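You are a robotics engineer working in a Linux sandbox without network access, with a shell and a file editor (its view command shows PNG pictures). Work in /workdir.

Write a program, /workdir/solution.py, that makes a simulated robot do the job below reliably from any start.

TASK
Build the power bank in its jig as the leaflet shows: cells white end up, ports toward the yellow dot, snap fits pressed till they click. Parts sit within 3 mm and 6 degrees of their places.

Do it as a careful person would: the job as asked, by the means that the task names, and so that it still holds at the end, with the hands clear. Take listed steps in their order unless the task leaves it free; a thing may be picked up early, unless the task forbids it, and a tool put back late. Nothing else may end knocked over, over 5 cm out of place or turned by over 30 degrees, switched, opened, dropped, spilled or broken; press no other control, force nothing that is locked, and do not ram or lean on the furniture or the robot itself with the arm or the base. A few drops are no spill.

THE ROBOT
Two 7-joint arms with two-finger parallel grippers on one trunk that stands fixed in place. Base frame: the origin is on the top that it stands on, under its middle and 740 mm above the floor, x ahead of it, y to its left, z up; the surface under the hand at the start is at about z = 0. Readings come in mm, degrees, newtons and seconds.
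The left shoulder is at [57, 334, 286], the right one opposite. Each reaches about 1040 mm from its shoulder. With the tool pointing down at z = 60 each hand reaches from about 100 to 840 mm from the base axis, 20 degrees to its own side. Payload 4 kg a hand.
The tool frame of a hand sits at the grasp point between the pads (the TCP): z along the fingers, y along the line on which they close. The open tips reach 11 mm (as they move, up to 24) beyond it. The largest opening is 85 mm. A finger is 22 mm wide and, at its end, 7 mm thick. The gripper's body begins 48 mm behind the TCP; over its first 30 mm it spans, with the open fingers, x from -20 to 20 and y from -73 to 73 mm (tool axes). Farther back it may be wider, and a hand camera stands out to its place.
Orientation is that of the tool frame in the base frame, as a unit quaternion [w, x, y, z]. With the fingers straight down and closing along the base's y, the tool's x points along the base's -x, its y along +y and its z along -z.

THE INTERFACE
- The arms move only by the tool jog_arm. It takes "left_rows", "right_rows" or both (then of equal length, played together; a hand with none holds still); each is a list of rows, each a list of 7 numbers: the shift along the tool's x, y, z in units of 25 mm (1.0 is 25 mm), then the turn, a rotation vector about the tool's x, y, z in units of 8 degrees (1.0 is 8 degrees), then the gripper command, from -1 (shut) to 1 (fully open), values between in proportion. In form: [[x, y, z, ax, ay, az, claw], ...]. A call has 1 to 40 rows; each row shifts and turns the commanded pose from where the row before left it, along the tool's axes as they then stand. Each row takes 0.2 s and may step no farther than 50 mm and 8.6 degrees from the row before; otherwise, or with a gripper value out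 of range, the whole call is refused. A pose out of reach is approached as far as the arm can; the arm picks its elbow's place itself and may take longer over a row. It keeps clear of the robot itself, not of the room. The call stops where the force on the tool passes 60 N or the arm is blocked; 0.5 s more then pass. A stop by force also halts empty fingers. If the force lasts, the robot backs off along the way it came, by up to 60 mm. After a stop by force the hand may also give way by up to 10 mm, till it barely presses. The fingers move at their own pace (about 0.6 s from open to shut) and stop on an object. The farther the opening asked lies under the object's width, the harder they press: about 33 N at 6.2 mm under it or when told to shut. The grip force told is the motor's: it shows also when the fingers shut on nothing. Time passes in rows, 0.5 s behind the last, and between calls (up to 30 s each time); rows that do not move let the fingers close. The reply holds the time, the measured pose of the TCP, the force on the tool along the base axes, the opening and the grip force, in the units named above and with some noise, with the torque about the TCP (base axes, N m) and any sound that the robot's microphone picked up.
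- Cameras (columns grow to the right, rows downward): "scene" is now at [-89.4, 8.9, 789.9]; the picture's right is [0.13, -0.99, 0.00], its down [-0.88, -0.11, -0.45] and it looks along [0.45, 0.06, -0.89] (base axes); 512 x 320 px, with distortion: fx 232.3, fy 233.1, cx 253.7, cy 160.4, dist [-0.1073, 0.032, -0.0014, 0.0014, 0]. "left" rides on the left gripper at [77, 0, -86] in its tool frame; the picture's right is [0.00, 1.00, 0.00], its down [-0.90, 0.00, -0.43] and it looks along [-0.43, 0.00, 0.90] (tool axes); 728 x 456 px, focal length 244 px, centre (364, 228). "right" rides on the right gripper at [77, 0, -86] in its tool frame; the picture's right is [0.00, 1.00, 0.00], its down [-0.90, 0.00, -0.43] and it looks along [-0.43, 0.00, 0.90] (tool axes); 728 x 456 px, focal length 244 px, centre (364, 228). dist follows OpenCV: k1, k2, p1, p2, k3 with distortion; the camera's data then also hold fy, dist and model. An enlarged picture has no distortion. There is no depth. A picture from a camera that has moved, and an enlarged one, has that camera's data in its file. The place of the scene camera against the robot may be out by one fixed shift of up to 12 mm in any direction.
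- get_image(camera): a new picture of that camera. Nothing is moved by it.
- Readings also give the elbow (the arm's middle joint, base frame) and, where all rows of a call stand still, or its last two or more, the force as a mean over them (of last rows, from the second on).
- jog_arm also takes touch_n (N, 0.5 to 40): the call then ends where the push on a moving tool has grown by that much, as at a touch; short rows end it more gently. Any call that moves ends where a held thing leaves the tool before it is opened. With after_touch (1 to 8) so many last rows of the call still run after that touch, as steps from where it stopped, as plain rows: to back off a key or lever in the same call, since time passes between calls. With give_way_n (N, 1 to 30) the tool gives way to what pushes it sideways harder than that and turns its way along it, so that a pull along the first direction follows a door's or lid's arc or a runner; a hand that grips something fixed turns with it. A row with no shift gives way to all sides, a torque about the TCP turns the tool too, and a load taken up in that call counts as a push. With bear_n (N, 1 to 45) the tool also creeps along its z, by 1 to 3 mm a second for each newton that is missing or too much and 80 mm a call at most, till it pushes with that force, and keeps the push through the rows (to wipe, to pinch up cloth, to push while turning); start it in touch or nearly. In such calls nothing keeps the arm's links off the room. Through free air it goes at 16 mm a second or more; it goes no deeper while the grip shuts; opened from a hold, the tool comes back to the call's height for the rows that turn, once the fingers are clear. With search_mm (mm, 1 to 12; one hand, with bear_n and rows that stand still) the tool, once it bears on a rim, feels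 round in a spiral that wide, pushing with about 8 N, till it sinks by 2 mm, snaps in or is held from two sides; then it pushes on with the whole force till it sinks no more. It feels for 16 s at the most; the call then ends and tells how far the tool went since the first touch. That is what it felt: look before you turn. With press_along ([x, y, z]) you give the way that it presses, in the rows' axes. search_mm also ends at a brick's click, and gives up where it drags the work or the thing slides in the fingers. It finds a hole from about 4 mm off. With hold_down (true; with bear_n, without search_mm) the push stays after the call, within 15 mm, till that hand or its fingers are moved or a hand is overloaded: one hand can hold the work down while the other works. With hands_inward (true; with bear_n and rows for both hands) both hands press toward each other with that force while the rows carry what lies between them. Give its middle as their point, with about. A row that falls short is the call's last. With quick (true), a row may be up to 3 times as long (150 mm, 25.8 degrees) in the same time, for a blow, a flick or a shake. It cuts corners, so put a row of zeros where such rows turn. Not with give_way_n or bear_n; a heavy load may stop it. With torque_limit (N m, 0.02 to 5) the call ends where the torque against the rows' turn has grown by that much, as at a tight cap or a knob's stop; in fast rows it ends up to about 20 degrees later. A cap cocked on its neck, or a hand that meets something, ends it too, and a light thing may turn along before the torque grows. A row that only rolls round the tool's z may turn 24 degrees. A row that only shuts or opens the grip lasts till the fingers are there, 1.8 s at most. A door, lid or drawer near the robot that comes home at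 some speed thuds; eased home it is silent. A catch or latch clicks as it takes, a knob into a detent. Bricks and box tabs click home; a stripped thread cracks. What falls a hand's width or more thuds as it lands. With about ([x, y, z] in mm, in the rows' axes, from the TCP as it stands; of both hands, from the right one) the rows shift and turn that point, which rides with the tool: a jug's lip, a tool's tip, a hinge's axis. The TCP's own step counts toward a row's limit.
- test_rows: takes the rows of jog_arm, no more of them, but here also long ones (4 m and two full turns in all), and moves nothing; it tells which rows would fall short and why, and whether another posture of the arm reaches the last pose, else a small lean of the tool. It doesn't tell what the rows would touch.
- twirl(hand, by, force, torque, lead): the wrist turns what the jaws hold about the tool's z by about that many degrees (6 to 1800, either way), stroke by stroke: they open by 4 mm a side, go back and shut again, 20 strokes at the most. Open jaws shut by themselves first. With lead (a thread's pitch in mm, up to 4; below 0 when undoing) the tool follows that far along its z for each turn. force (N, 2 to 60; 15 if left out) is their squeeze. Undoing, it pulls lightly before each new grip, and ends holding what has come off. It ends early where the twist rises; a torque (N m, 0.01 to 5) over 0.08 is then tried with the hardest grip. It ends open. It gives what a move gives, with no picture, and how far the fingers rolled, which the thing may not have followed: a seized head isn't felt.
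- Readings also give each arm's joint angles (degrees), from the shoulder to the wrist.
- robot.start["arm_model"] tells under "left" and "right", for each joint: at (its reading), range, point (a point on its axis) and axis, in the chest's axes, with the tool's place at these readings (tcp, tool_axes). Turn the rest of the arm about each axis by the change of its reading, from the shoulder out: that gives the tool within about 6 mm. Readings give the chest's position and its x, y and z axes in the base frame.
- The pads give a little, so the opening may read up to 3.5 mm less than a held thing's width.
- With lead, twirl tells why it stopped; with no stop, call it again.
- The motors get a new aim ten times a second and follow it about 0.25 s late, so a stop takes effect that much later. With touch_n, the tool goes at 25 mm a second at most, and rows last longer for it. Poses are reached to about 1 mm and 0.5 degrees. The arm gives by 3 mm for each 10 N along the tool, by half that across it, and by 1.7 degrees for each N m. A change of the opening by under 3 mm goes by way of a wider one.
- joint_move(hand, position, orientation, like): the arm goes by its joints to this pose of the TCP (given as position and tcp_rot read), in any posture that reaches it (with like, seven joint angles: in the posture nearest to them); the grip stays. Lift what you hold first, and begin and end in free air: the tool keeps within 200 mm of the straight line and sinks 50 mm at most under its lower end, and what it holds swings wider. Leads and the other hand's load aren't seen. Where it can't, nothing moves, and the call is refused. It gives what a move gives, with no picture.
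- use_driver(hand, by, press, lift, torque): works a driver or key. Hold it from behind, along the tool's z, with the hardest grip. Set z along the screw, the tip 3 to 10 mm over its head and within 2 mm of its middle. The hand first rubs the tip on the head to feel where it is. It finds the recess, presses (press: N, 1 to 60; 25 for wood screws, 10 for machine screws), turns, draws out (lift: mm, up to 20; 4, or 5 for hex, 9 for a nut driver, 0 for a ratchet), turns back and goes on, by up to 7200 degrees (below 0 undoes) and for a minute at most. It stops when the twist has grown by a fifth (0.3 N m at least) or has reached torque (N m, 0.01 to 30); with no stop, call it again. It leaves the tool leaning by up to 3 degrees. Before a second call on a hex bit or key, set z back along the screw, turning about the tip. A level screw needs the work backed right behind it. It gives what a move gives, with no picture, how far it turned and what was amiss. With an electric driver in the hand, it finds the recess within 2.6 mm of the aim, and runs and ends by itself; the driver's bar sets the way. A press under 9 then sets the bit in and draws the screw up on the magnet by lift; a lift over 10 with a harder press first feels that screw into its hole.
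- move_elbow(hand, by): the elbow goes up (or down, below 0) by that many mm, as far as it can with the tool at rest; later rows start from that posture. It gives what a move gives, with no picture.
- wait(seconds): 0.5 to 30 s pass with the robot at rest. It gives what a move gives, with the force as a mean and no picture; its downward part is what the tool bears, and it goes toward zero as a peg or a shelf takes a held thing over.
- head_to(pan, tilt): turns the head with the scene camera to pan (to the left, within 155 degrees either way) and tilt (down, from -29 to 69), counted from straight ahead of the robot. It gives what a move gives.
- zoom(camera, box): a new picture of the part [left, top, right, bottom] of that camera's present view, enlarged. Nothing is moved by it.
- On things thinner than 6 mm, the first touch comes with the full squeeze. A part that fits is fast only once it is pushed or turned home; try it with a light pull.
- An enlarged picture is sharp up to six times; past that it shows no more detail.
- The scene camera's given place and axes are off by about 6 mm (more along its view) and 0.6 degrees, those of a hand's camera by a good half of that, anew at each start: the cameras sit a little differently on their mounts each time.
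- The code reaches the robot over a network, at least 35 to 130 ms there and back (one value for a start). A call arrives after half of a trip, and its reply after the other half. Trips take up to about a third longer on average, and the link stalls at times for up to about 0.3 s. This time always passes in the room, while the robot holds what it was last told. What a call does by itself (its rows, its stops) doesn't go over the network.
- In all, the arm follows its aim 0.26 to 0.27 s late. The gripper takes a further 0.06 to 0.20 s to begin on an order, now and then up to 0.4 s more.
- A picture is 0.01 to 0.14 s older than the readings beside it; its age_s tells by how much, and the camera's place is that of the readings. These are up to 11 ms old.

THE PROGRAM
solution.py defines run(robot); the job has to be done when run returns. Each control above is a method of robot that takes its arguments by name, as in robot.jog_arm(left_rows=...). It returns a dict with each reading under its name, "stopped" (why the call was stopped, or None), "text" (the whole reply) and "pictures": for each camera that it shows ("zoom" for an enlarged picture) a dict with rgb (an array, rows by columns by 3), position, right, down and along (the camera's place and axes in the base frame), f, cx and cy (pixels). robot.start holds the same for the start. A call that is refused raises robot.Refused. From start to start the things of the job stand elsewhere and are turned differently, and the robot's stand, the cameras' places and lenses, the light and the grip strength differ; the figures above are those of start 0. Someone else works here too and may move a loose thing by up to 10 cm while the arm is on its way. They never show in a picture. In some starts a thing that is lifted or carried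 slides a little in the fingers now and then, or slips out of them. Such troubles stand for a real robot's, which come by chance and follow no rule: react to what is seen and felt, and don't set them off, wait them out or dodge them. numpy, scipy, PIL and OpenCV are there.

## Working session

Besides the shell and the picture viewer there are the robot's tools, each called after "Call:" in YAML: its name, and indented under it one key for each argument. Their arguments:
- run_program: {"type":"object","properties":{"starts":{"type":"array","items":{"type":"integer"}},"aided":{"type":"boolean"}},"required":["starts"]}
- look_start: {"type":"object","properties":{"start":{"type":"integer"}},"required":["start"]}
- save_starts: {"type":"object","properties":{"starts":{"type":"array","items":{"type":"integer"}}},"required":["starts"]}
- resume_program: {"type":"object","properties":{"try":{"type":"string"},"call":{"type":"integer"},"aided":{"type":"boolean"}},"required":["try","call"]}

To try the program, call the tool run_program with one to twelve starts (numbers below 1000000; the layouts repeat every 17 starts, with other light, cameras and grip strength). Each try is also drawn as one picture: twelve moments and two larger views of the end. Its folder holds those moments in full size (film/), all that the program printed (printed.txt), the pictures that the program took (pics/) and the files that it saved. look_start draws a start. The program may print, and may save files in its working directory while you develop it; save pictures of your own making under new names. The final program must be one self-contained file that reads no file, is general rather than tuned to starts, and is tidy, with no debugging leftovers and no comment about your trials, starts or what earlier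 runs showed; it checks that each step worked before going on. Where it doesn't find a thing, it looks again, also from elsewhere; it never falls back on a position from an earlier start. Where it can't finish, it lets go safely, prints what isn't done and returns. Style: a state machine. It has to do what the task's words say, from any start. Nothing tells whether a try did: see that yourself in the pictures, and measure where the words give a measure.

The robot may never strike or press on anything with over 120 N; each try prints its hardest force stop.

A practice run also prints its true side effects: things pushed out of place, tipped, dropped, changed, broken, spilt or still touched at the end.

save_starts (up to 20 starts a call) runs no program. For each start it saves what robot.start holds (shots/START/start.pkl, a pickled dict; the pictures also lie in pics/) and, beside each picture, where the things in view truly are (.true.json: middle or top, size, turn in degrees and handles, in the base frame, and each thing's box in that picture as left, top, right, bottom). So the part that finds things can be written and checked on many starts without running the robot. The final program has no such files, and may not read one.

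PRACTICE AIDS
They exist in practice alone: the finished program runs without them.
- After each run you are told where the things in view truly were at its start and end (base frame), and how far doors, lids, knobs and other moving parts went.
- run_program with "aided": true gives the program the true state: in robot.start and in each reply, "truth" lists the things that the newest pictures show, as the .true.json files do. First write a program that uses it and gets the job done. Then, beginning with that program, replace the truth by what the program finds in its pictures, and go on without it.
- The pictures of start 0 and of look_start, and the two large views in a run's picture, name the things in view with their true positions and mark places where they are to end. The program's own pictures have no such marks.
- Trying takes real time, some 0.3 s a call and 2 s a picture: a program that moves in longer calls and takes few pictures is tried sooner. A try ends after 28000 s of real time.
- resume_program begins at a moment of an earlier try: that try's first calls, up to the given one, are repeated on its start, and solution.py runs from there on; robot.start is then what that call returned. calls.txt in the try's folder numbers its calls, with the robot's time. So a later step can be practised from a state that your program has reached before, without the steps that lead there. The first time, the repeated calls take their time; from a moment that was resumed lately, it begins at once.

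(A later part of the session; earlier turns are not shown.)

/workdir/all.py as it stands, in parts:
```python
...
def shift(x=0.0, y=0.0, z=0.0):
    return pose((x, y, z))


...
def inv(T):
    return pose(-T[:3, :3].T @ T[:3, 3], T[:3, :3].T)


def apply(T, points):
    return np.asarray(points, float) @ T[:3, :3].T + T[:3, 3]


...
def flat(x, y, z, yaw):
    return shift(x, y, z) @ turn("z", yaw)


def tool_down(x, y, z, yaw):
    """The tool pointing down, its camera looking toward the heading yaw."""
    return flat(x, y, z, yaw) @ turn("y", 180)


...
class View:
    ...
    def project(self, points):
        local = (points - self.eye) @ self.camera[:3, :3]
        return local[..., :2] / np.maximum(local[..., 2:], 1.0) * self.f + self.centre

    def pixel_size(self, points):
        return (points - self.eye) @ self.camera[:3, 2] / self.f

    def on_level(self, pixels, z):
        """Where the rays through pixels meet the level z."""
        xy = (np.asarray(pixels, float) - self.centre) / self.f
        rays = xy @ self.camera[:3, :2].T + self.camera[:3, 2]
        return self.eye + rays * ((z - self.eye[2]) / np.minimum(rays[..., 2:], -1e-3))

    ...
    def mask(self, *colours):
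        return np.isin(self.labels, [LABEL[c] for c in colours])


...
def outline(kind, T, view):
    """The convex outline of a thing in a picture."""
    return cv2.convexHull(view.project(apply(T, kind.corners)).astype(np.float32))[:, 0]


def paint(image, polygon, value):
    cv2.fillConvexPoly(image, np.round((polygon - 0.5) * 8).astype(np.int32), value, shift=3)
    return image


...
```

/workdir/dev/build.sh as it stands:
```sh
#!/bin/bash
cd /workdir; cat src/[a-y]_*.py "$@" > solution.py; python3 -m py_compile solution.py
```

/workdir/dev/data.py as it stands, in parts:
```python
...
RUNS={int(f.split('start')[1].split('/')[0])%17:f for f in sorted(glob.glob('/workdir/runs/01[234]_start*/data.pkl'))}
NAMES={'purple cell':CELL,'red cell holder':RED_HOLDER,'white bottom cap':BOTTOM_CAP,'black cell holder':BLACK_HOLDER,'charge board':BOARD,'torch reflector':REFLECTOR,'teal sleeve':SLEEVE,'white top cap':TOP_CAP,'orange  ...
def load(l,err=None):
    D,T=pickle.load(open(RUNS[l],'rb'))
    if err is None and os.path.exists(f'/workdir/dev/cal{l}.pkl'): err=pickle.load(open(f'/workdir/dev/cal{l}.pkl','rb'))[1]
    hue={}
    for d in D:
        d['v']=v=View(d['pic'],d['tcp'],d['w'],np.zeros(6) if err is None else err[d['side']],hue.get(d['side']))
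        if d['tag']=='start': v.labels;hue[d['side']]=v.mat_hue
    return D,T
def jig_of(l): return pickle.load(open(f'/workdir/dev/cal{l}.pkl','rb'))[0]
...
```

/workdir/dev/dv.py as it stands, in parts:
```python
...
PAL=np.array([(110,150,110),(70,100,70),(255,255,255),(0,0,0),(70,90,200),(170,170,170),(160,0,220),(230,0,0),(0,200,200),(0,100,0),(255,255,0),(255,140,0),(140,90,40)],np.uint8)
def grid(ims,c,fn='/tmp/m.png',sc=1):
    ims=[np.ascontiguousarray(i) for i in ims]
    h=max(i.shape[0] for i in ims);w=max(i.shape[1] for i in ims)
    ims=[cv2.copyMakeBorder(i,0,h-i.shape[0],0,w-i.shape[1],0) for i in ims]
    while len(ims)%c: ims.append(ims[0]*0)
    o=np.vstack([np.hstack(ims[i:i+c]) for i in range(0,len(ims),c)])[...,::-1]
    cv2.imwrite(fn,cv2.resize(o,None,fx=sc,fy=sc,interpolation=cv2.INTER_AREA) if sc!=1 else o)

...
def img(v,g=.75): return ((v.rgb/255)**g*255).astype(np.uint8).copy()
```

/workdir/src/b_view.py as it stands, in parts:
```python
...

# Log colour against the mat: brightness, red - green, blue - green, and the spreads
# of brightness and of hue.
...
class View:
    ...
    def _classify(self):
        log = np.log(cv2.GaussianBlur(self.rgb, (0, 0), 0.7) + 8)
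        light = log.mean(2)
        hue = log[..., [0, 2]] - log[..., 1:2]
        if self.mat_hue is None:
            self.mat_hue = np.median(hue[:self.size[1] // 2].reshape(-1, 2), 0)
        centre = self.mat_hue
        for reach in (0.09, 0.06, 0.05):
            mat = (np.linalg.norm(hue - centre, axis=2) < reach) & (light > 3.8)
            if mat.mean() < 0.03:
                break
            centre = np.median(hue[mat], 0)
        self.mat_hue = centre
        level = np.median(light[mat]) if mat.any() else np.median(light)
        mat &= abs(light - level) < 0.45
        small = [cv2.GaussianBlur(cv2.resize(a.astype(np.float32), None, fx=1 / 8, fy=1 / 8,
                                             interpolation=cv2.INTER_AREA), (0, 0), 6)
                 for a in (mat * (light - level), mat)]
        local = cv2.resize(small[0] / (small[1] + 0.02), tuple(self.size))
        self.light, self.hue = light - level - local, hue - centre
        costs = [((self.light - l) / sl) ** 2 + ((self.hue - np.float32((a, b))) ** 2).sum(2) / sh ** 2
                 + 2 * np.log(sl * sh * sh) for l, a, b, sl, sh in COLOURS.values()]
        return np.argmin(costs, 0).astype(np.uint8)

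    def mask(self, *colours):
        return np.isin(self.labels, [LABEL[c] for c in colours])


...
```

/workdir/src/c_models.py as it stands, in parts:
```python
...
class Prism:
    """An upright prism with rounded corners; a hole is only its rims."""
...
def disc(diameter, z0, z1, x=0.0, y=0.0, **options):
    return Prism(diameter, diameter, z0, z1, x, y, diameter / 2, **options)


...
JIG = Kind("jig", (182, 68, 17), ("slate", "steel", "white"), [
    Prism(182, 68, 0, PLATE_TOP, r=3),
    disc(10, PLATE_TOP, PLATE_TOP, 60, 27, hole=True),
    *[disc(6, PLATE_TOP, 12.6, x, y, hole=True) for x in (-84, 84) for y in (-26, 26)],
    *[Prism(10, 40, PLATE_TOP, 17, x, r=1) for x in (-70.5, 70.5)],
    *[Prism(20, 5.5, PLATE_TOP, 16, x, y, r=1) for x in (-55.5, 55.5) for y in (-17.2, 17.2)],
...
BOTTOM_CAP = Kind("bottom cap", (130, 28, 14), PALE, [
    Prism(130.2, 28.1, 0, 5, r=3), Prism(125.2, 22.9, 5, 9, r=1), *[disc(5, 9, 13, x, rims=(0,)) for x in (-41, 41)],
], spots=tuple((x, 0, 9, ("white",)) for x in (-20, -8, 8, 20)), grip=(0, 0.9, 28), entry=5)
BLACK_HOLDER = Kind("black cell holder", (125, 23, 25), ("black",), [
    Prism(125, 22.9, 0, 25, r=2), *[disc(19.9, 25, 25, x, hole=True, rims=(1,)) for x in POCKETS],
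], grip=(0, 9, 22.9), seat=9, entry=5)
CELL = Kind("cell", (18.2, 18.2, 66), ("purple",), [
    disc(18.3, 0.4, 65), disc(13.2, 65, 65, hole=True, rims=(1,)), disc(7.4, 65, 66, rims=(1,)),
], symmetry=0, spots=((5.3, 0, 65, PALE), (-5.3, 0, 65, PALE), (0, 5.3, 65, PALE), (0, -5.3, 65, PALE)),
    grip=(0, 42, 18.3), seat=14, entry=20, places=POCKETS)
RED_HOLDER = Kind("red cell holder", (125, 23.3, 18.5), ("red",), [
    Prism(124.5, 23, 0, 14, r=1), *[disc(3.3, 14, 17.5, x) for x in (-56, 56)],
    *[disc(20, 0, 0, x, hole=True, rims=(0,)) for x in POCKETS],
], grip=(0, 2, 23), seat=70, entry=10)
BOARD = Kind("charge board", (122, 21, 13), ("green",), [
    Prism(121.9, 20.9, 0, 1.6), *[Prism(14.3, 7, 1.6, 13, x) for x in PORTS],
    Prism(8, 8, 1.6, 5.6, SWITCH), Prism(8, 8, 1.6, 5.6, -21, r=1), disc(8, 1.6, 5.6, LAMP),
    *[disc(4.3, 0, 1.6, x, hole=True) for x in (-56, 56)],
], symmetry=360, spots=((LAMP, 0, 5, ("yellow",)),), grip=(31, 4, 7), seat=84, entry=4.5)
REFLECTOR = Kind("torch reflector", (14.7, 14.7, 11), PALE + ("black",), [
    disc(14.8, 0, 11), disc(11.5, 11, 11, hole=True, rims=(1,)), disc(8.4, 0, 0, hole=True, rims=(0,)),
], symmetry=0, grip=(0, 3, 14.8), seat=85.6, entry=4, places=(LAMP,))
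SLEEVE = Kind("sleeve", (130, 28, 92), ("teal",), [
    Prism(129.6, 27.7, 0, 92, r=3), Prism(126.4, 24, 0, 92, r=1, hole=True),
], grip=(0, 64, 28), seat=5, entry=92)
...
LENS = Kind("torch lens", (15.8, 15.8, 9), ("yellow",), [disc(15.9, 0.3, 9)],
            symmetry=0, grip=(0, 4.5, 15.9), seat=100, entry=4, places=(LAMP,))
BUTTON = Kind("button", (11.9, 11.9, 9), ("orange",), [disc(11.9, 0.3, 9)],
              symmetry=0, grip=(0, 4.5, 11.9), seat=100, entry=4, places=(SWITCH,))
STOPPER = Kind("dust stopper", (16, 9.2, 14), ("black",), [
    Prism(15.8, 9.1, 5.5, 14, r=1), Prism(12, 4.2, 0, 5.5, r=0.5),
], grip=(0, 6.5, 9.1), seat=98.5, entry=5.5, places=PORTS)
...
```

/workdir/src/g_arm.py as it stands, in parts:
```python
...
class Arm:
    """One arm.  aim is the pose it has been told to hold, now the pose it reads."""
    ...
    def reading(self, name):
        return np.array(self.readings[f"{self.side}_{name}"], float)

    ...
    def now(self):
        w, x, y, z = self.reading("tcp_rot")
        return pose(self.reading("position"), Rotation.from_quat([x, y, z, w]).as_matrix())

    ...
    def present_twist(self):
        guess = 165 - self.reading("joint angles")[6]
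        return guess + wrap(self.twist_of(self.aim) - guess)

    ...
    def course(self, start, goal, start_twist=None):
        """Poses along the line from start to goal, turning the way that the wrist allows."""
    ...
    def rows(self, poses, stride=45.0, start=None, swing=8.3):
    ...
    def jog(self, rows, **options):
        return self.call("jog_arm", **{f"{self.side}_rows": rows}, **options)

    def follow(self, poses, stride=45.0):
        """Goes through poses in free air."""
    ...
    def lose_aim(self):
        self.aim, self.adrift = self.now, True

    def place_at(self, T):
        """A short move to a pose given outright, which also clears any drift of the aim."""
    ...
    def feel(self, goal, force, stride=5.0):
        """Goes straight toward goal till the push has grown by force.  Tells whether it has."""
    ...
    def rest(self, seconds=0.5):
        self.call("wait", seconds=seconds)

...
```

```bash
cd /workdir && cat > dev/x.py <<'E'


np.set_printoptions(precision=1,suppress=True,linewidth=170)
def run(robot):
    R=dict(robot.start);a=Arm(robot,'right',R);oc=a.call;Q=[1]
    def call(c,**k):
        r=oc(c,**k)
        if c!='zoom' and (not Q[0] or r.get('heard')): print(c[:3],a.now[:3,3],round(a.aim[2,3],1),np.array(r.get('right_mean force',r.get('right_force'))),r.get('heard',''),r['stopped'] and r['stopped'][20:160] or '')
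        return r
    a.call=call
    def tops(): 
        r=oc('zoom',camera='right',box=[164,0,564,250]);print([(t['name'][-6:],t['centre'],t['foot_top_z'],t['tilt']) for t in r['truth'] if t['centre'][2]>115])
    a.opening=0;a.place_at(a.aim);base=tool_down(380,-70,175,-90);a.follow(a.course(a.aim,base,a.present_twist()));tops()
    still=lambda n:[[0]*6+[a.claw]]*n
    for dy in (-40,-8,42):
        print('== own',dy);a.place_at(shift(y=dy)@base);a.feel(shift(z=-40)@a.aim,2,1.2);Q[0]=0;f=np.zeros(3)
        for i in range(8):
            g=shift(.2*f[0],.2*f[1],-1.6)@a.aim;rows=a.rows([g],2)+still(3);a.aim=g;a.jog(rows);f=a.reading('mean force')
        Q[0]=1;a.follow([shift(y=dy)@base],8);tops()
    for dy,opt in ((7,dict(bear_n=25)),(7,dict(bear_n=25,give_way_n=1)),(-55,dict(bear_n=25,give_way_n=2))):
        print('==',opt);a.place_at(shift(y=dy)@base);a.feel(shift(z=-40)@a.aim,2,2);Q[0]=0
        try: r=a.jog(still(10),**opt);print([l for l in r['text'].splitlines() if not l.startswith(('left','right','chest','head'))]);a.rest()
        except Trouble as e: print(e)
        Q[0]=1;a.lose_aim();a.follow([shift(z=20)@a.aim],8) if 0 else a.jog(a.rows([shift(z=25)@a.aim],8));a.lose_aim();tops()
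E
dev/build.sh dev/x.py
```

```text
(no output)
```

Call:
resume_program:
  try: "015_start23"
  call: 1043
  aided: true

```text
start 23: the program ran to its end; ended at 1289 s after 57 calls; force stops 0; side effects: none; picture: runs/017_start23/film.png
truly, at the start (base frame, mm): purple cell middle [612.0, 265.0, 33.0], turned -42.0 degrees; purple cell middle [368.0, 117.0, 33.0], turned 15.0 degrees; purple cell middle [544.0, 188.0, 33.0], turned 27.0 degrees; purple cell middle [232.0, 61.0, 33.0], turned 152.0 degrees; purple cell middle [279.0, 33.0, 33.0], turned 158.0 degrees; purple cell middle [377.0, -244.0, 33.0], turned -51.0 degrees; red cell holder middle [232.0, 158.0, 9.0], turned -165.0 degrees; white bottom cap middle [177.0, -21.0, 7.0], turned 0.0 degrees; black cell holder middle [493.0, -54.0, 13.0], turned -101.0 degrees; charge board middle [382.0, -432.0, 7.0], turned -90.0 degrees; torch reflector middle [170.0, -67.0, 6.0], turned -153.0 degrees; teal sleeve middle [487.0, -327.0, 46.0], turned 83.0 degrees; white top cap middle [332.0, -427.0, 5.0], turned 103.0 degrees; orange button middle [315.0, 18.0, 5.0], turned 54.0 degrees; yellow torch lens middle [506.0, -224.0, 5.0], turned -113.0 degrees; dust stopper middle [337.0, -162.0, 7.0], turned -163.0 degrees
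truly, at the end (base frame, mm): white bottom cap middle [380.0, -70.0, 19.0], turned 90.0 degrees; charge board middle [380.0, -70.0, 104.0], turned -90.0 degrees; teal sleeve middle [380.0, -70.0, 65.0], turned 90.0 degrees; white top cap middle [380.0, -70.0, 113.0], turned -90.0 degrees; orange button middle [380.0, -78.0, 118.0], turned 114.0 degrees; yellow torch lens middle [380.0, -110.0, 118.0], turned -87.0 degrees; dust stopper middle [380.0, -28.0, 119.0], turned -90.0 degrees; power bank leaflet middle [634.0, -70.0, 133.0], turned -90.0 degrees; jaw block middle [190.0, 567.0, 9.0], turned -84.0 degrees
', [380.0, -78.0, 118.0], [114.0, 123.0], 0), ('h lens', [380.0, -110.0, 118.0], [114.0, 123.0], 0), ('topper', [380.0, -28.0, 119.0], [112.0, 126.0], 0), ('eaflet', [634.0, -70.0, 133.0], [0.0, 265.0], 0)]
== own -8
jog [380.4 -77.7 147. ] 175.0 [0.3 0.1 1.4] snap ight hand): the force on the tool changed by as much as was asked; the commanded pose now lies on the row's line, as far along as the tool g
jog [380.7 -77.8 146.9] 145.4 [-0.4 -0.6  4.9]  
jog [380.3 -78.  146.8] 143.8 [ 0.2 -0.2  6.7]  
jog [380.8 -77.7 146.7] 142.2 [-0.9 -1.6 11.2]  
jog [380.9 -77.7 146.6] 140.6 [-0.5 -1.6 15.3]  
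jog [381.  -78.  146.4] 139.0 [-0.8 -1.9 17.6]  
jog [380.9 -77.6 146.3] 137.4 [-0.1 -3.1 21.8]  
jog [381.4 -77.7 146.2] 135.8 [-1.6 -2.5 26.2]  
jog [381.4 -77.9 146.2] 134.2 [-0.5 -2.1 28.1]  
[('button', [380.0, -78.0, 118.0], [114.0, 123.0], 0), ('topper', [380.0, -28.0, 119.0], [112.0, 126.0], 0), ('eaflet', [634.0, -70.0, 133.0], [0.0, 265.0], 0)]
== own 42
jog [381.1 -27.7 150.2] 148.6 [-0.3 -0.2  2.6]  
jog [381.2 -27.5 150.1] 147.0 [-0.9 -0.6  6.6]  
jog [381.3 -27.5 150.1] 145.4 [-0.8 -0.2  8.7]  
jog [381.2 -27.4 150.1] 143.8 [ 0.2 -0.5 10.3]  
jog [381.2 -27.1 149.8] 142.2 [-0.5 -1.4 14.6]  
jog [381.3 -27.2 149.8] 140.6 [ 0.6 -1.3 17.9]  
jog [381.4 -27.2 149.7] 139.0 [ 0.6 -1.4 19.9]  
jog [381.4 -27.  149.7] 137.4 [-0.5 -2.4 24.4]  
[('button', [380.0, -78.0, 118.0], [114.0, 123.0], 0), ('topper', [380.0, -28.0, 119.0], [112.0, 126.0], 0), ('eaflet', [634.0, -70.0, 133.0], [0.0, 265.0], 0)]
== {'bear_n': 25}
jog [380.9 -62.  145.8] 146.6 [-3.6 -2.9 22.1]  
['time: 1265.7']
wai [380.9 -61.8 145.7] 146.6 [-2.8 -3.2 25.2]  
[('button', [380.0, -78.0, 118.0], [114.0, 123.0], 0), ('topper', [380.0, -28.0, 119.0], [112.0, 126.0], 0), ('eaflet', [634.0, -70.0, 133.0], [0.0, 265.0], 0)]
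== {'bear_n': 25, 'give_way_n': 1}
jog [380.9 -61.5 145.5] 146.8 [-1.4 -0.7 21.7]  
['time: 1275.7']
wai [380.8 -61.5 145.5] 146.8 [-0.3  0.6 24.4]  
[('button', [380.0, -78.0, 118.0], [114.0, 123.0], 0), ('topper', [380.0, -28.0, 119.0], [112.0, 126.0], 0), ('eaflet', [634.0, -70.0, 133.0], [0.0, 265.0], 0)]
== {'bear_n': 25, 'give_way_n': 2}
jog [ 380.1 -125.6  145.5] 146.8 [-1.6 -2.5 22.3]  
['time: 1286.1']
wai [ 380.1 -125.5  145.5] 146.8 [-1.  -1.  25.2]  
[('button', [380.0, -78.0, 118.0], [114.0, 123.0], 0), ('h lens', [380.0, -110.0, 118.0], [114.0, 123.0], 0), ('topper', [380.0, -28.0, 119.0], [112.0, 126.0], 0), ('eaflet', [634.0, -70.0, 133.0], [0.0, 265.0], 0)]
```

```bash
cd /workdir; cut -c1-420 $(ls -d runs/*|tail -1)/printed.txt | head -42
```

```text
[('button', [380.0, -78.0, 118.0], [114.0, 123.0], 0), ('topper', [380.0, -28.0, 119.0], [112.0, 126.0], 0), ('eaflet', [634.0, -70.0, 133.0], [0.0, 265.0], 0)]
== own -40
jog [ 381.  -110.2  147.2] 175.0 [-0.4  0.3  0.7] snap ight hand): the force on the tool changed by as much as was asked; the commanded pose now lies on the row's line, as far along as the tool g
jog [ 380.6 -110.2  146.7] 145.6 [ 0.3 -0.4  2.2]  
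jog [ 380.2 -110.1  146.6] 144.0 [ 0.3 -1.6  7.3]  
jog [ 380.5 -110.1  146.5] 142.4 [-0.8 -1.8 10. ]  
jog [ 380.4 -110.1  146.4] 140.8 [-0.3 -2.3 14. ]  
jog [ 380.4 -110.2  146.4] 139.2 [-0.3 -1.4 16.6]  
jog [ 380.5 -110.2  146.3] 137.6 [-1.1 -1.9 21. ]  
jog [ 380.4 -110.3  146.3] 136.0 [ 0.3 -1.5 22.6]  
jog [ 380.7 -110.3  146.2] 134.4 [-1.9 -1.4 27.2]  
[('button', [380.0, -78.0, 118.0], [114.0, 123.0], 0), ('h lens', [380.0, -110.0, 118.0], [114.0, 123.0], 0), ('topper', [380.0, -28.0, 119.0], [112.0, 126.0], 0), ('eaflet', [634.0, -70.0, 133.0], [0.0, 265.0], 0)]
== own -8
jog [380.4 -77.7 147. ] 175.0 [0.3 0.1 1.4] snap ight hand): the force on the tool changed by as much as was asked; the commanded pose now lies on the row's line, as far along as the tool g
jog [380.7 -77.8 146.9] 145.4 [-0.4 -0.6  4.9]  
jog [380.3 -78.  146.8] 143.8 [ 0.2 -0.2  6.7]  
jog [380.8 -77.7 146.7] 142.2 [-0.9 -1.6 11.2]  
jog [380.9 -77.7 146.6] 140.6 [-0.5 -1.6 15.3]  
jog [381.  -78.  146.4] 139.0 [-0.8 -1.9 17.6]  
jog [380.9 -77.6 146.3] 137.4 [-0.1 -3.1 21.8]  
jog [381.4 -77.7 146.2] 135.8 [-1.6 -2.5 26.2]  
jog [381.4 -77.9 146.2] 134.2 [-0.5 -2.1 28.1]  
[('button', [380.0, -78.0, 118.0], [114.0, 123.0], 0), ('topper', [380.0, -28.0, 119.0], [112.0, 126.0], 0), ('eaflet', [634.0, -70.0, 133.0], [0.0, 265.0], 0)]
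== own 42
jog [381.1 -27.7 150.2] 148.6 [-0.3 -0.2  2.6]  
jog [381.2 -27.5 150.1] 147.0 [-0.9 -0.6  6.6]  
jog [381.3 -27.5 150.1] 145.4 [-0.8 -0.2  8.7]  
jog [381.2 -27.4 150.1] 143.8 [ 0.2 -0.5 10.3]  
jog [381.2 -27.1 149.8] 142.2 [-0.5 -1.4 14.6]  
jog [381.3 -27.2 149.8] 140.6 [ 0.6 -1.3 17.9]  
jog [381.4 -27.2 149.7] 139.0 [ 0.6 -1.4 19.9]  
jog [381.4 -27.  149.7] 137.4 [-0.5 -2.4 24.4]  
[('button', [380.0, -78.0, 118.0], [114.0, 123.0], 0), ('topper', [380.0, -28.0, 119.0], [112.0, 126.0], 0), ('eaflet', [634.0, -70.0, 133.0], [0.0, 265.0], 0)]
== {'bear_n': 25}
jog [380.9 -62.  145.8] 146.6 [-3.6 -2.9 22.1]  
['time: 1265.7']
wai [380.9 -61.8 145.7] 146.6 [-2.8 -3.2 25.2]  
[('button', [380.0, -78.0, 118.0], [114.0, 123.0], 0), ('topper', [380.0, -28.0, 119.0], [112.0, 126.0], 0), ('eaflet', [634.0, -70.0, 133.0], [0.0, 265.0], 0)]
== {'bear_n': 25, 'give_way_n': 1}
jog [380.9 -61.5 145.5] 146.8 [-1.4 -0.7 21.7]  
['time: 1275.7']
wai [380.8 -61.5 145.5] 146.8 [-0.3  0.6 24.4]  
```

```bash
cd /workdir && cat > dev/t.py <<'E'
from data import *
ims=[]
for l in (2,):
    D,T=load(l)
    for d in D:
        if d['tag']=='survey': v=d['v'];ims+=[img(v),PAL[v.labels]];print(d['side'],d['tcp'],v.on_level([[0,0],[728,0],[728,456],[0,456]],0)[:,:2].round().tolist())
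grid(ims,2,sc=1)
E
python3 dev/t.py
```

```text
left [350.5 519.2 364.4] [[652.0, 295.0], [57.0, 293.0], [-108.0, 734.0], [813.0, 739.0]]
left [330.  217.8 363.5] [[630.0, -5.0], [35.0, -10.0], [-131.0, 431.0], [787.0, 437.0]]
right [ 349.1 -355.5  362.8] [[45.0, -132.0], [648.0, -130.0], [816.0, -578.0], [-118.0, -582.0]]
right [329.1 -55.6 364.2] [[20.0, 166.0], [625.0, 171.0], [795.0, -276.0], [-144.0, -288.0]]
```

View /tmp/m.png

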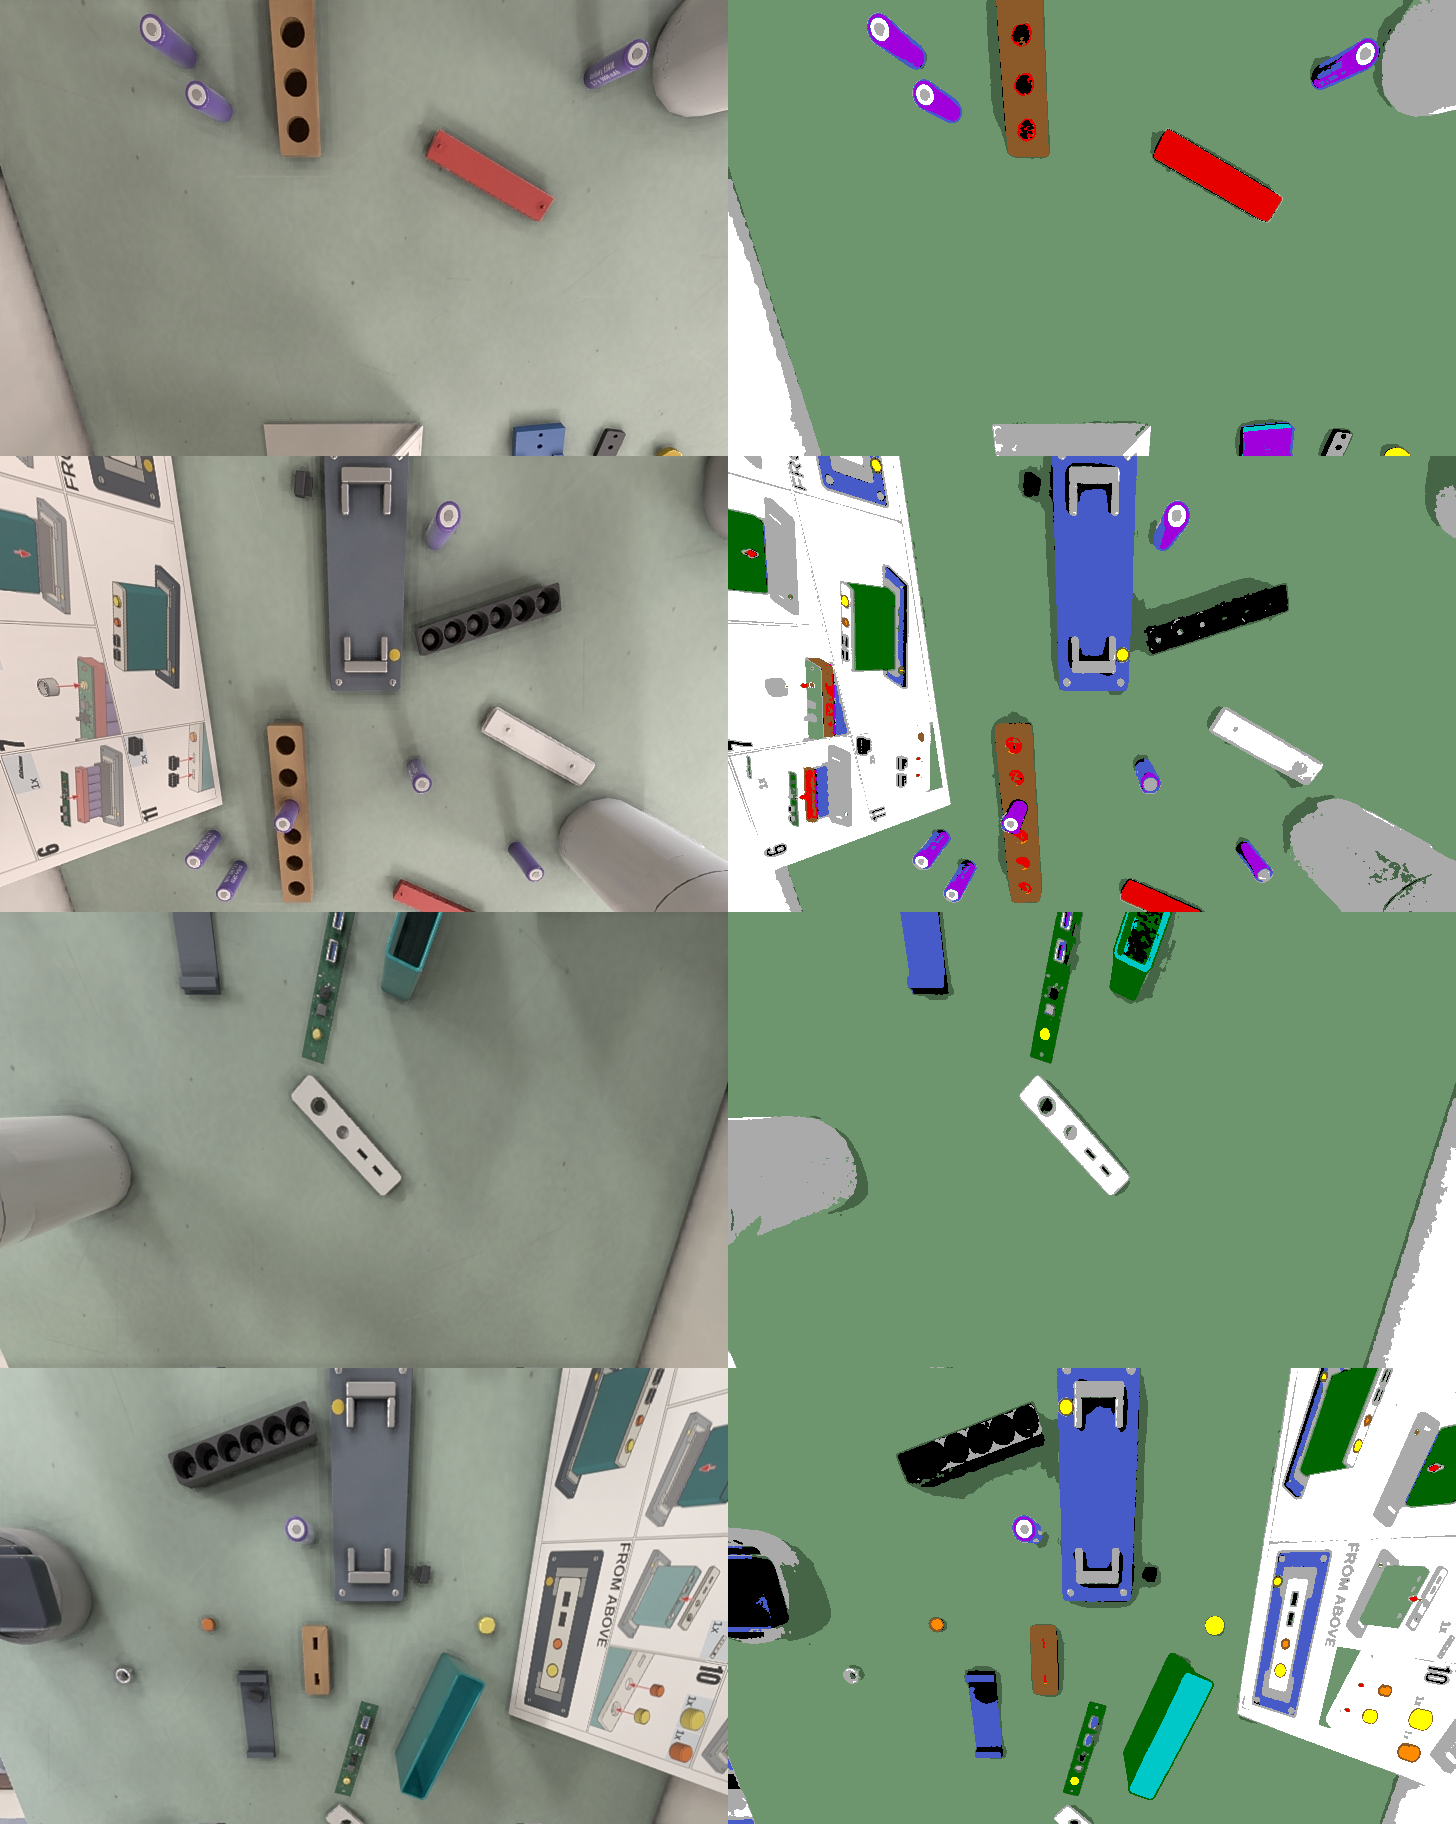

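```bash
cd /workdir && cat > dev/px.py <<'E'
from data import *
rng=np.random.default_rng(0);S={}
def add(n,v,m,k=150):
    i=np.argwhere(m)
    if len(i): i=i[rng.choice(len(i),min(k,len(i)),replace=False)];S.setdefault(n,[]).append(np.c_[v.light[i[:,0],i[:,1]],v.hue[i[:,0],i[:,1]]])
COL={CELL:'purple',RED_HOLDER:'red',BOTTOM_CAP:'white',BLACK_HOLDER:'black',BOARD:'green',SLEEVE:'teal',BUTTON:'orange',LENS:'yellow',STOPPER:'stopper',REFLECTOR:'refl'}
for l in sorted(RUNS):
    D,TR=load(l);J=jig_of(l)
    th=[(NAMES[t['name']],flat(*t['centre'][:2],t['foot_top_z'][0],t['yaw']+180),t['tilt']) for t in TR if t['name'] in NAMES]+[(JIG,J,0)]
    for d in D:
        if d['tag']=='start': continue
        v=d['v'];lab=v.labels;hm=v.hand_mask
        M=[paint(np.zeros((456,728),np.uint8),np.clip(outline(k,T,v),-5e3,5e3),1) if (apply(inv(v.camera),apply(T,k.corners))[:,2]>20).all() else np.zeros((456,728),np.uint8) for k,T,_ in th]
        tot=sum(M);lea=v.on_level(np.dstack(np.meshgrid(np.arange(728.),np.arange(456.))),0)
        ok=~hm&~((lea[...,0]>J[0,3]+145)&(abs(lea[...,1]-J[1,3])<330))&(lea[...,0]>200)
        for (k,T,tilt),m in zip(th,M):
            if tilt or not m.any(): continue
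            e=int(1.2/v.pixel_size(T[:3,3]))+1
            m=(cv2.erode(m,np.ones((2*e+1,)*2))>0)&(tot==1)&ok
            if k is CELL:
                if T[2,3]>1: continue
                m&=paint(np.zeros((456,728),np.uint8),cv2.convexHull(v.project(apply(T,disc(17,65,66).corners)).astype(np.float32))[:,0],1)==0
            if k is BOARD:
                for p in k.solids[1:]: m&=cv2.dilate(paint(np.zeros((456,728),np.uint8),cv2.convexHull(v.project(apply(T,p.corners)).astype(np.float32))[:,0],1),np.ones((2*e+1,)*2))==0
            if k is JIG:
                m&=paint(np.zeros((456,728),np.uint8),cv2.convexHull(v.project(apply(T,Prism(80,60,12,12).corners)).astype(np.float32))[:,0],1)>0;add('slate',v,m)
            elif k in COL:
                add(COL[k],v,m,60 if k is CELL else 150)
                if k not in(CELL,):
                    b=paint(np.zeros((456,728),np.uint8),np.clip(outline(k,T,v),-5e3,5e3),1);e2=int(6/v.pixel_size(T[:3,3]))+2
                    add('ring',v,(cv2.dilate(b,np.ones((2*e2+1,)*2))>0)&(cv2.dilate(tot,np.ones((2*e+1,)*2))==0)&ok&~v.mask('wood','slate'),60)
        add('wood',v,cv2.erode(v.mask('wood').astype(np.uint8),np.ones((5,5)))&ok)
S={k:np.concatenate(x) for k,x in S.items()};pickle.dump(S,open('dev/px.pkl','wb'))
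E
python3 dev/px.py && cat > dev/t.py <<'E'
from data import *
S=pickle.load(open('dev/px.pkl','rb'))
col=dict(purple=(160,0,220),red=(230,0,0),white=(200,200,255),black=(90,90,90),green=(0,140,0),teal=(0,220,220),orange=(255,140,0),yellow=(255,255,0),stopper=(255,0,255),refl=(255,255,255),slate=(70,90,255),ring=(110,190,110),wood=(150,100,50))
A=np.zeros((700,700,3),np.uint8);B=A.copy()
allp=[(k,p) for k in S for p in S[k][np.random.permutation(len(S[k]))[:2500]]];np.random.shuffle(allp)
for k,(l,a,b) in allp:
    cv2.circle(A,(int(380+a*200),int(400-b*260)),1,col[k],-1)
    if abs(a)<.5 and abs(b)<.6: cv2.circle(B,(int(350+(b+a*.5)*600),int(250-l*220)),1,col[k],-1)
for x in np.arange(-1.5,1.6,.5): cv2.line(A,(int(380+x*200),0),(int(380+x*200),700),(60,60,60));cv2.line(A,(0,int(400-x*260)),(700,int(400-x*260)),(60,60,60));cv2.line(B,(0,int(250-x*220)),(700,int(250-x*220)),(60,60,60))
grid([A,B],2)
for k in S: print(k,len(S[k]),np.percentile(S[k],[5,50,95],axis=0).T.round(2).tolist())
E
python3 dev/t.py
```

```text
purple 23456 [[-0.89, -0.35, 0.07], [0.06, 0.16, 0.37], [0.18, 0.46, 0.82]]
red 12056 [[-1.32, -0.39, -0.18], [0.74, 1.01, 1.18], [-0.02, 0.05, 0.09]]
ring 47584 [[-0.67, -0.1, 0.03], [-0.01, 0.0, 0.03], [-0.03, -0.0, 0.02]]
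wood 32848 [[-1.03, -0.22, 0.0], [0.3, 0.35, 0.48], [-0.32, -0.25, -0.17]]
white 10374 [[-0.64, 0.39, 0.52], [0.08, 0.11, 0.13], [0.01, 0.07, 0.09]]
black 13783 [[-2.45, -1.29, -0.54], [0.04, 0.1, 0.15], [0.03, 0.1, 0.16]]
refl 11981 [[-1.87, -0.18, 0.42], [-0.01, 0.1, 0.15], [-0.02, 0.05, 0.1]]
slate 29550 [[-0.41, -0.31, -0.18], [0.0, 0.02, 0.05], [0.17, 0.19, 0.21]]
green 9176 [[-1.19, -0.7, -0.4], [-0.81, -0.38, -0.09], [-0.28, -0.17, -0.04]]
teal 13839 [[-1.86, -0.71, -0.35], [-1.28, -0.69, -0.13], [0.0, 0.06, 0.15]]
orange 7016 [[-0.98, -0.25, -0.11], [0.59, 0.7, 0.74], [-0.78, -0.62, -0.35]]
yellow 10364 [[-0.4, 0.13, 0.24], [0.16, 0.19, 0.21], [-0.75, -0.7, -0.55]]
stopper 15611 [[-1.61, -0.87, -0.7], [0.04, 0.08, 0.1], [0.05, 0.12, 0.14]]
```

View /tmp/m.png

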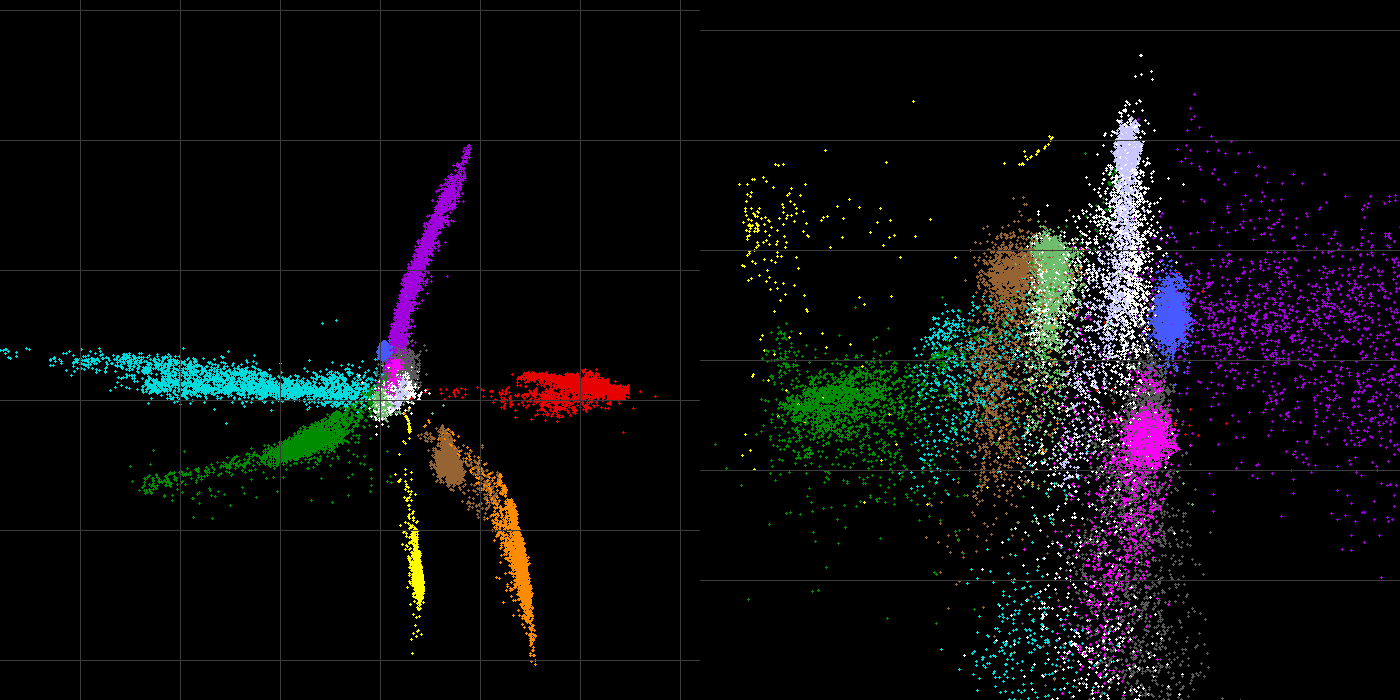

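```bash
cd /workdir && python3 - <<'E'
s=open('src/b_view.py').read()
a=s.index('# Log colour against');b=s.index('LABEL =')
s=s[:a]+'''# Log colours against the mat's.  Each has a range of brightness, a range of hue
# (red - green, blue - green) from pale to deep, and a spread of hue.
COLOURS = {
    "mat": ((-0.4, 0.25), (0.0, 0.0), (0.01, 0.0), 0.03),
    "shadow": ((-1.2, -0.4), (0.0, -0.01), (0.02, 0.0), 0.03),
    "white": ((0.2, 1.0), (0.10, 0.06), (0.12, 0.08), 0.035),
    "steel": ((-0.5, 0.2), (0.09, 0.04), (0.11, 0.08), 0.03),
    "black": ((-3.0, -0.55), (0.06, 0.07), (0.12, 0.13), 0.04),
    "slate": ((-0.7, -0.1), (0.02, 0.18), (0.02, 0.21), 0.03),
    "purple": ((-1.4, 0.3), (0.11, 0.27), (0.42, 0.95), 0.04),
    "red": ((-1.5, 0.1), (0.62, 0.03), (1.25, 0.05), 0.06),
    "teal": ((-2.2, 0.0), (-0.17, 0.04), (-1.50, 0.12), 0.045),
    "green": ((-1.5, -0.2), (-0.16, -0.09), (-0.90, -0.32), 0.045),
    "yellow": ((-0.7, 0.5), (0.15, -0.33), (0.21, -0.85), 0.04),
    "orange": ((-1.1, 0.1), (0.59, -0.42), (0.76, -0.95), 0.045),
    "wood": ((-2.2, 0.2), (0.27, -0.18), (0.48, -0.28), 0.05),
}
'''+s[b:]
a=s.index('        costs = [((self.light');b=s.index('    def mask(')
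s=s[:a]+'''        return np.argmin([self._misfit(*colour) for colour in COLOURS.values()], 0).astype(np.uint8)

    def _misfit(self, brightness, pale, deep, spread):
        a, b = self.hue[..., 0] - pale[0], self.hue[..., 1] - pale[1]
        da, db = deep[0] - pale[0], deep[1] - pale[1]
        t = np.clip((a * da + b * db) / (da * da + db * db), 0, 1)
        off_hue = ((a - t * da) ** 2 + (b - t * db) ** 2) / spread ** 2
        return off_hue + ((self.light - np.clip(self.light, *brightness)) / 0.13) ** 2

'''+s[b:]
s=s.replace("self.light, self.hue = light - level - local, hue - centre","self.light, self.hue = light - level - local, (hue - centre).astype(np.float32)")
open('src/b_view.py','w').write(s)
E
cat > dev/t.py <<'E'
from data import *
ims=[]
for l,pick in ((2,'dust'),(3,'board'),(0,'dust'),(5,'cell')):
    D,T=load(l)
    c=[d for d in D if isinstance(d['tag'],dict) and pick in d['tag']['name']]
    if pick=='cell': c=[d for d in c if d['tag']['centre'][2]==37]
    if l==2: c=[d for d in D if d['tag']=='survey'][3:]
    v=c[0]['v'];t=time.time();v.labels;print(time.time()-t);ims+=[img(v),PAL[v.labels]]
grid(ims,2,sc=.9)
E
sed -i 's/^PAL=.*/PAL=np.array([(110,150,110),(70,100,70),(255,255,255),(170,170,170),(0,0,0),(70,90,200),(160,0,220),(230,0,0),(0,200,200),(0,100,0),(255,255,0),(255,140,0),(140,90,40)],np.uint8)/' dev/dv.py; python3 dev/t.py
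```

```text
0.17027688026428223
0.1561286449432373
0.17832446098327637
0.14998674392700195
```

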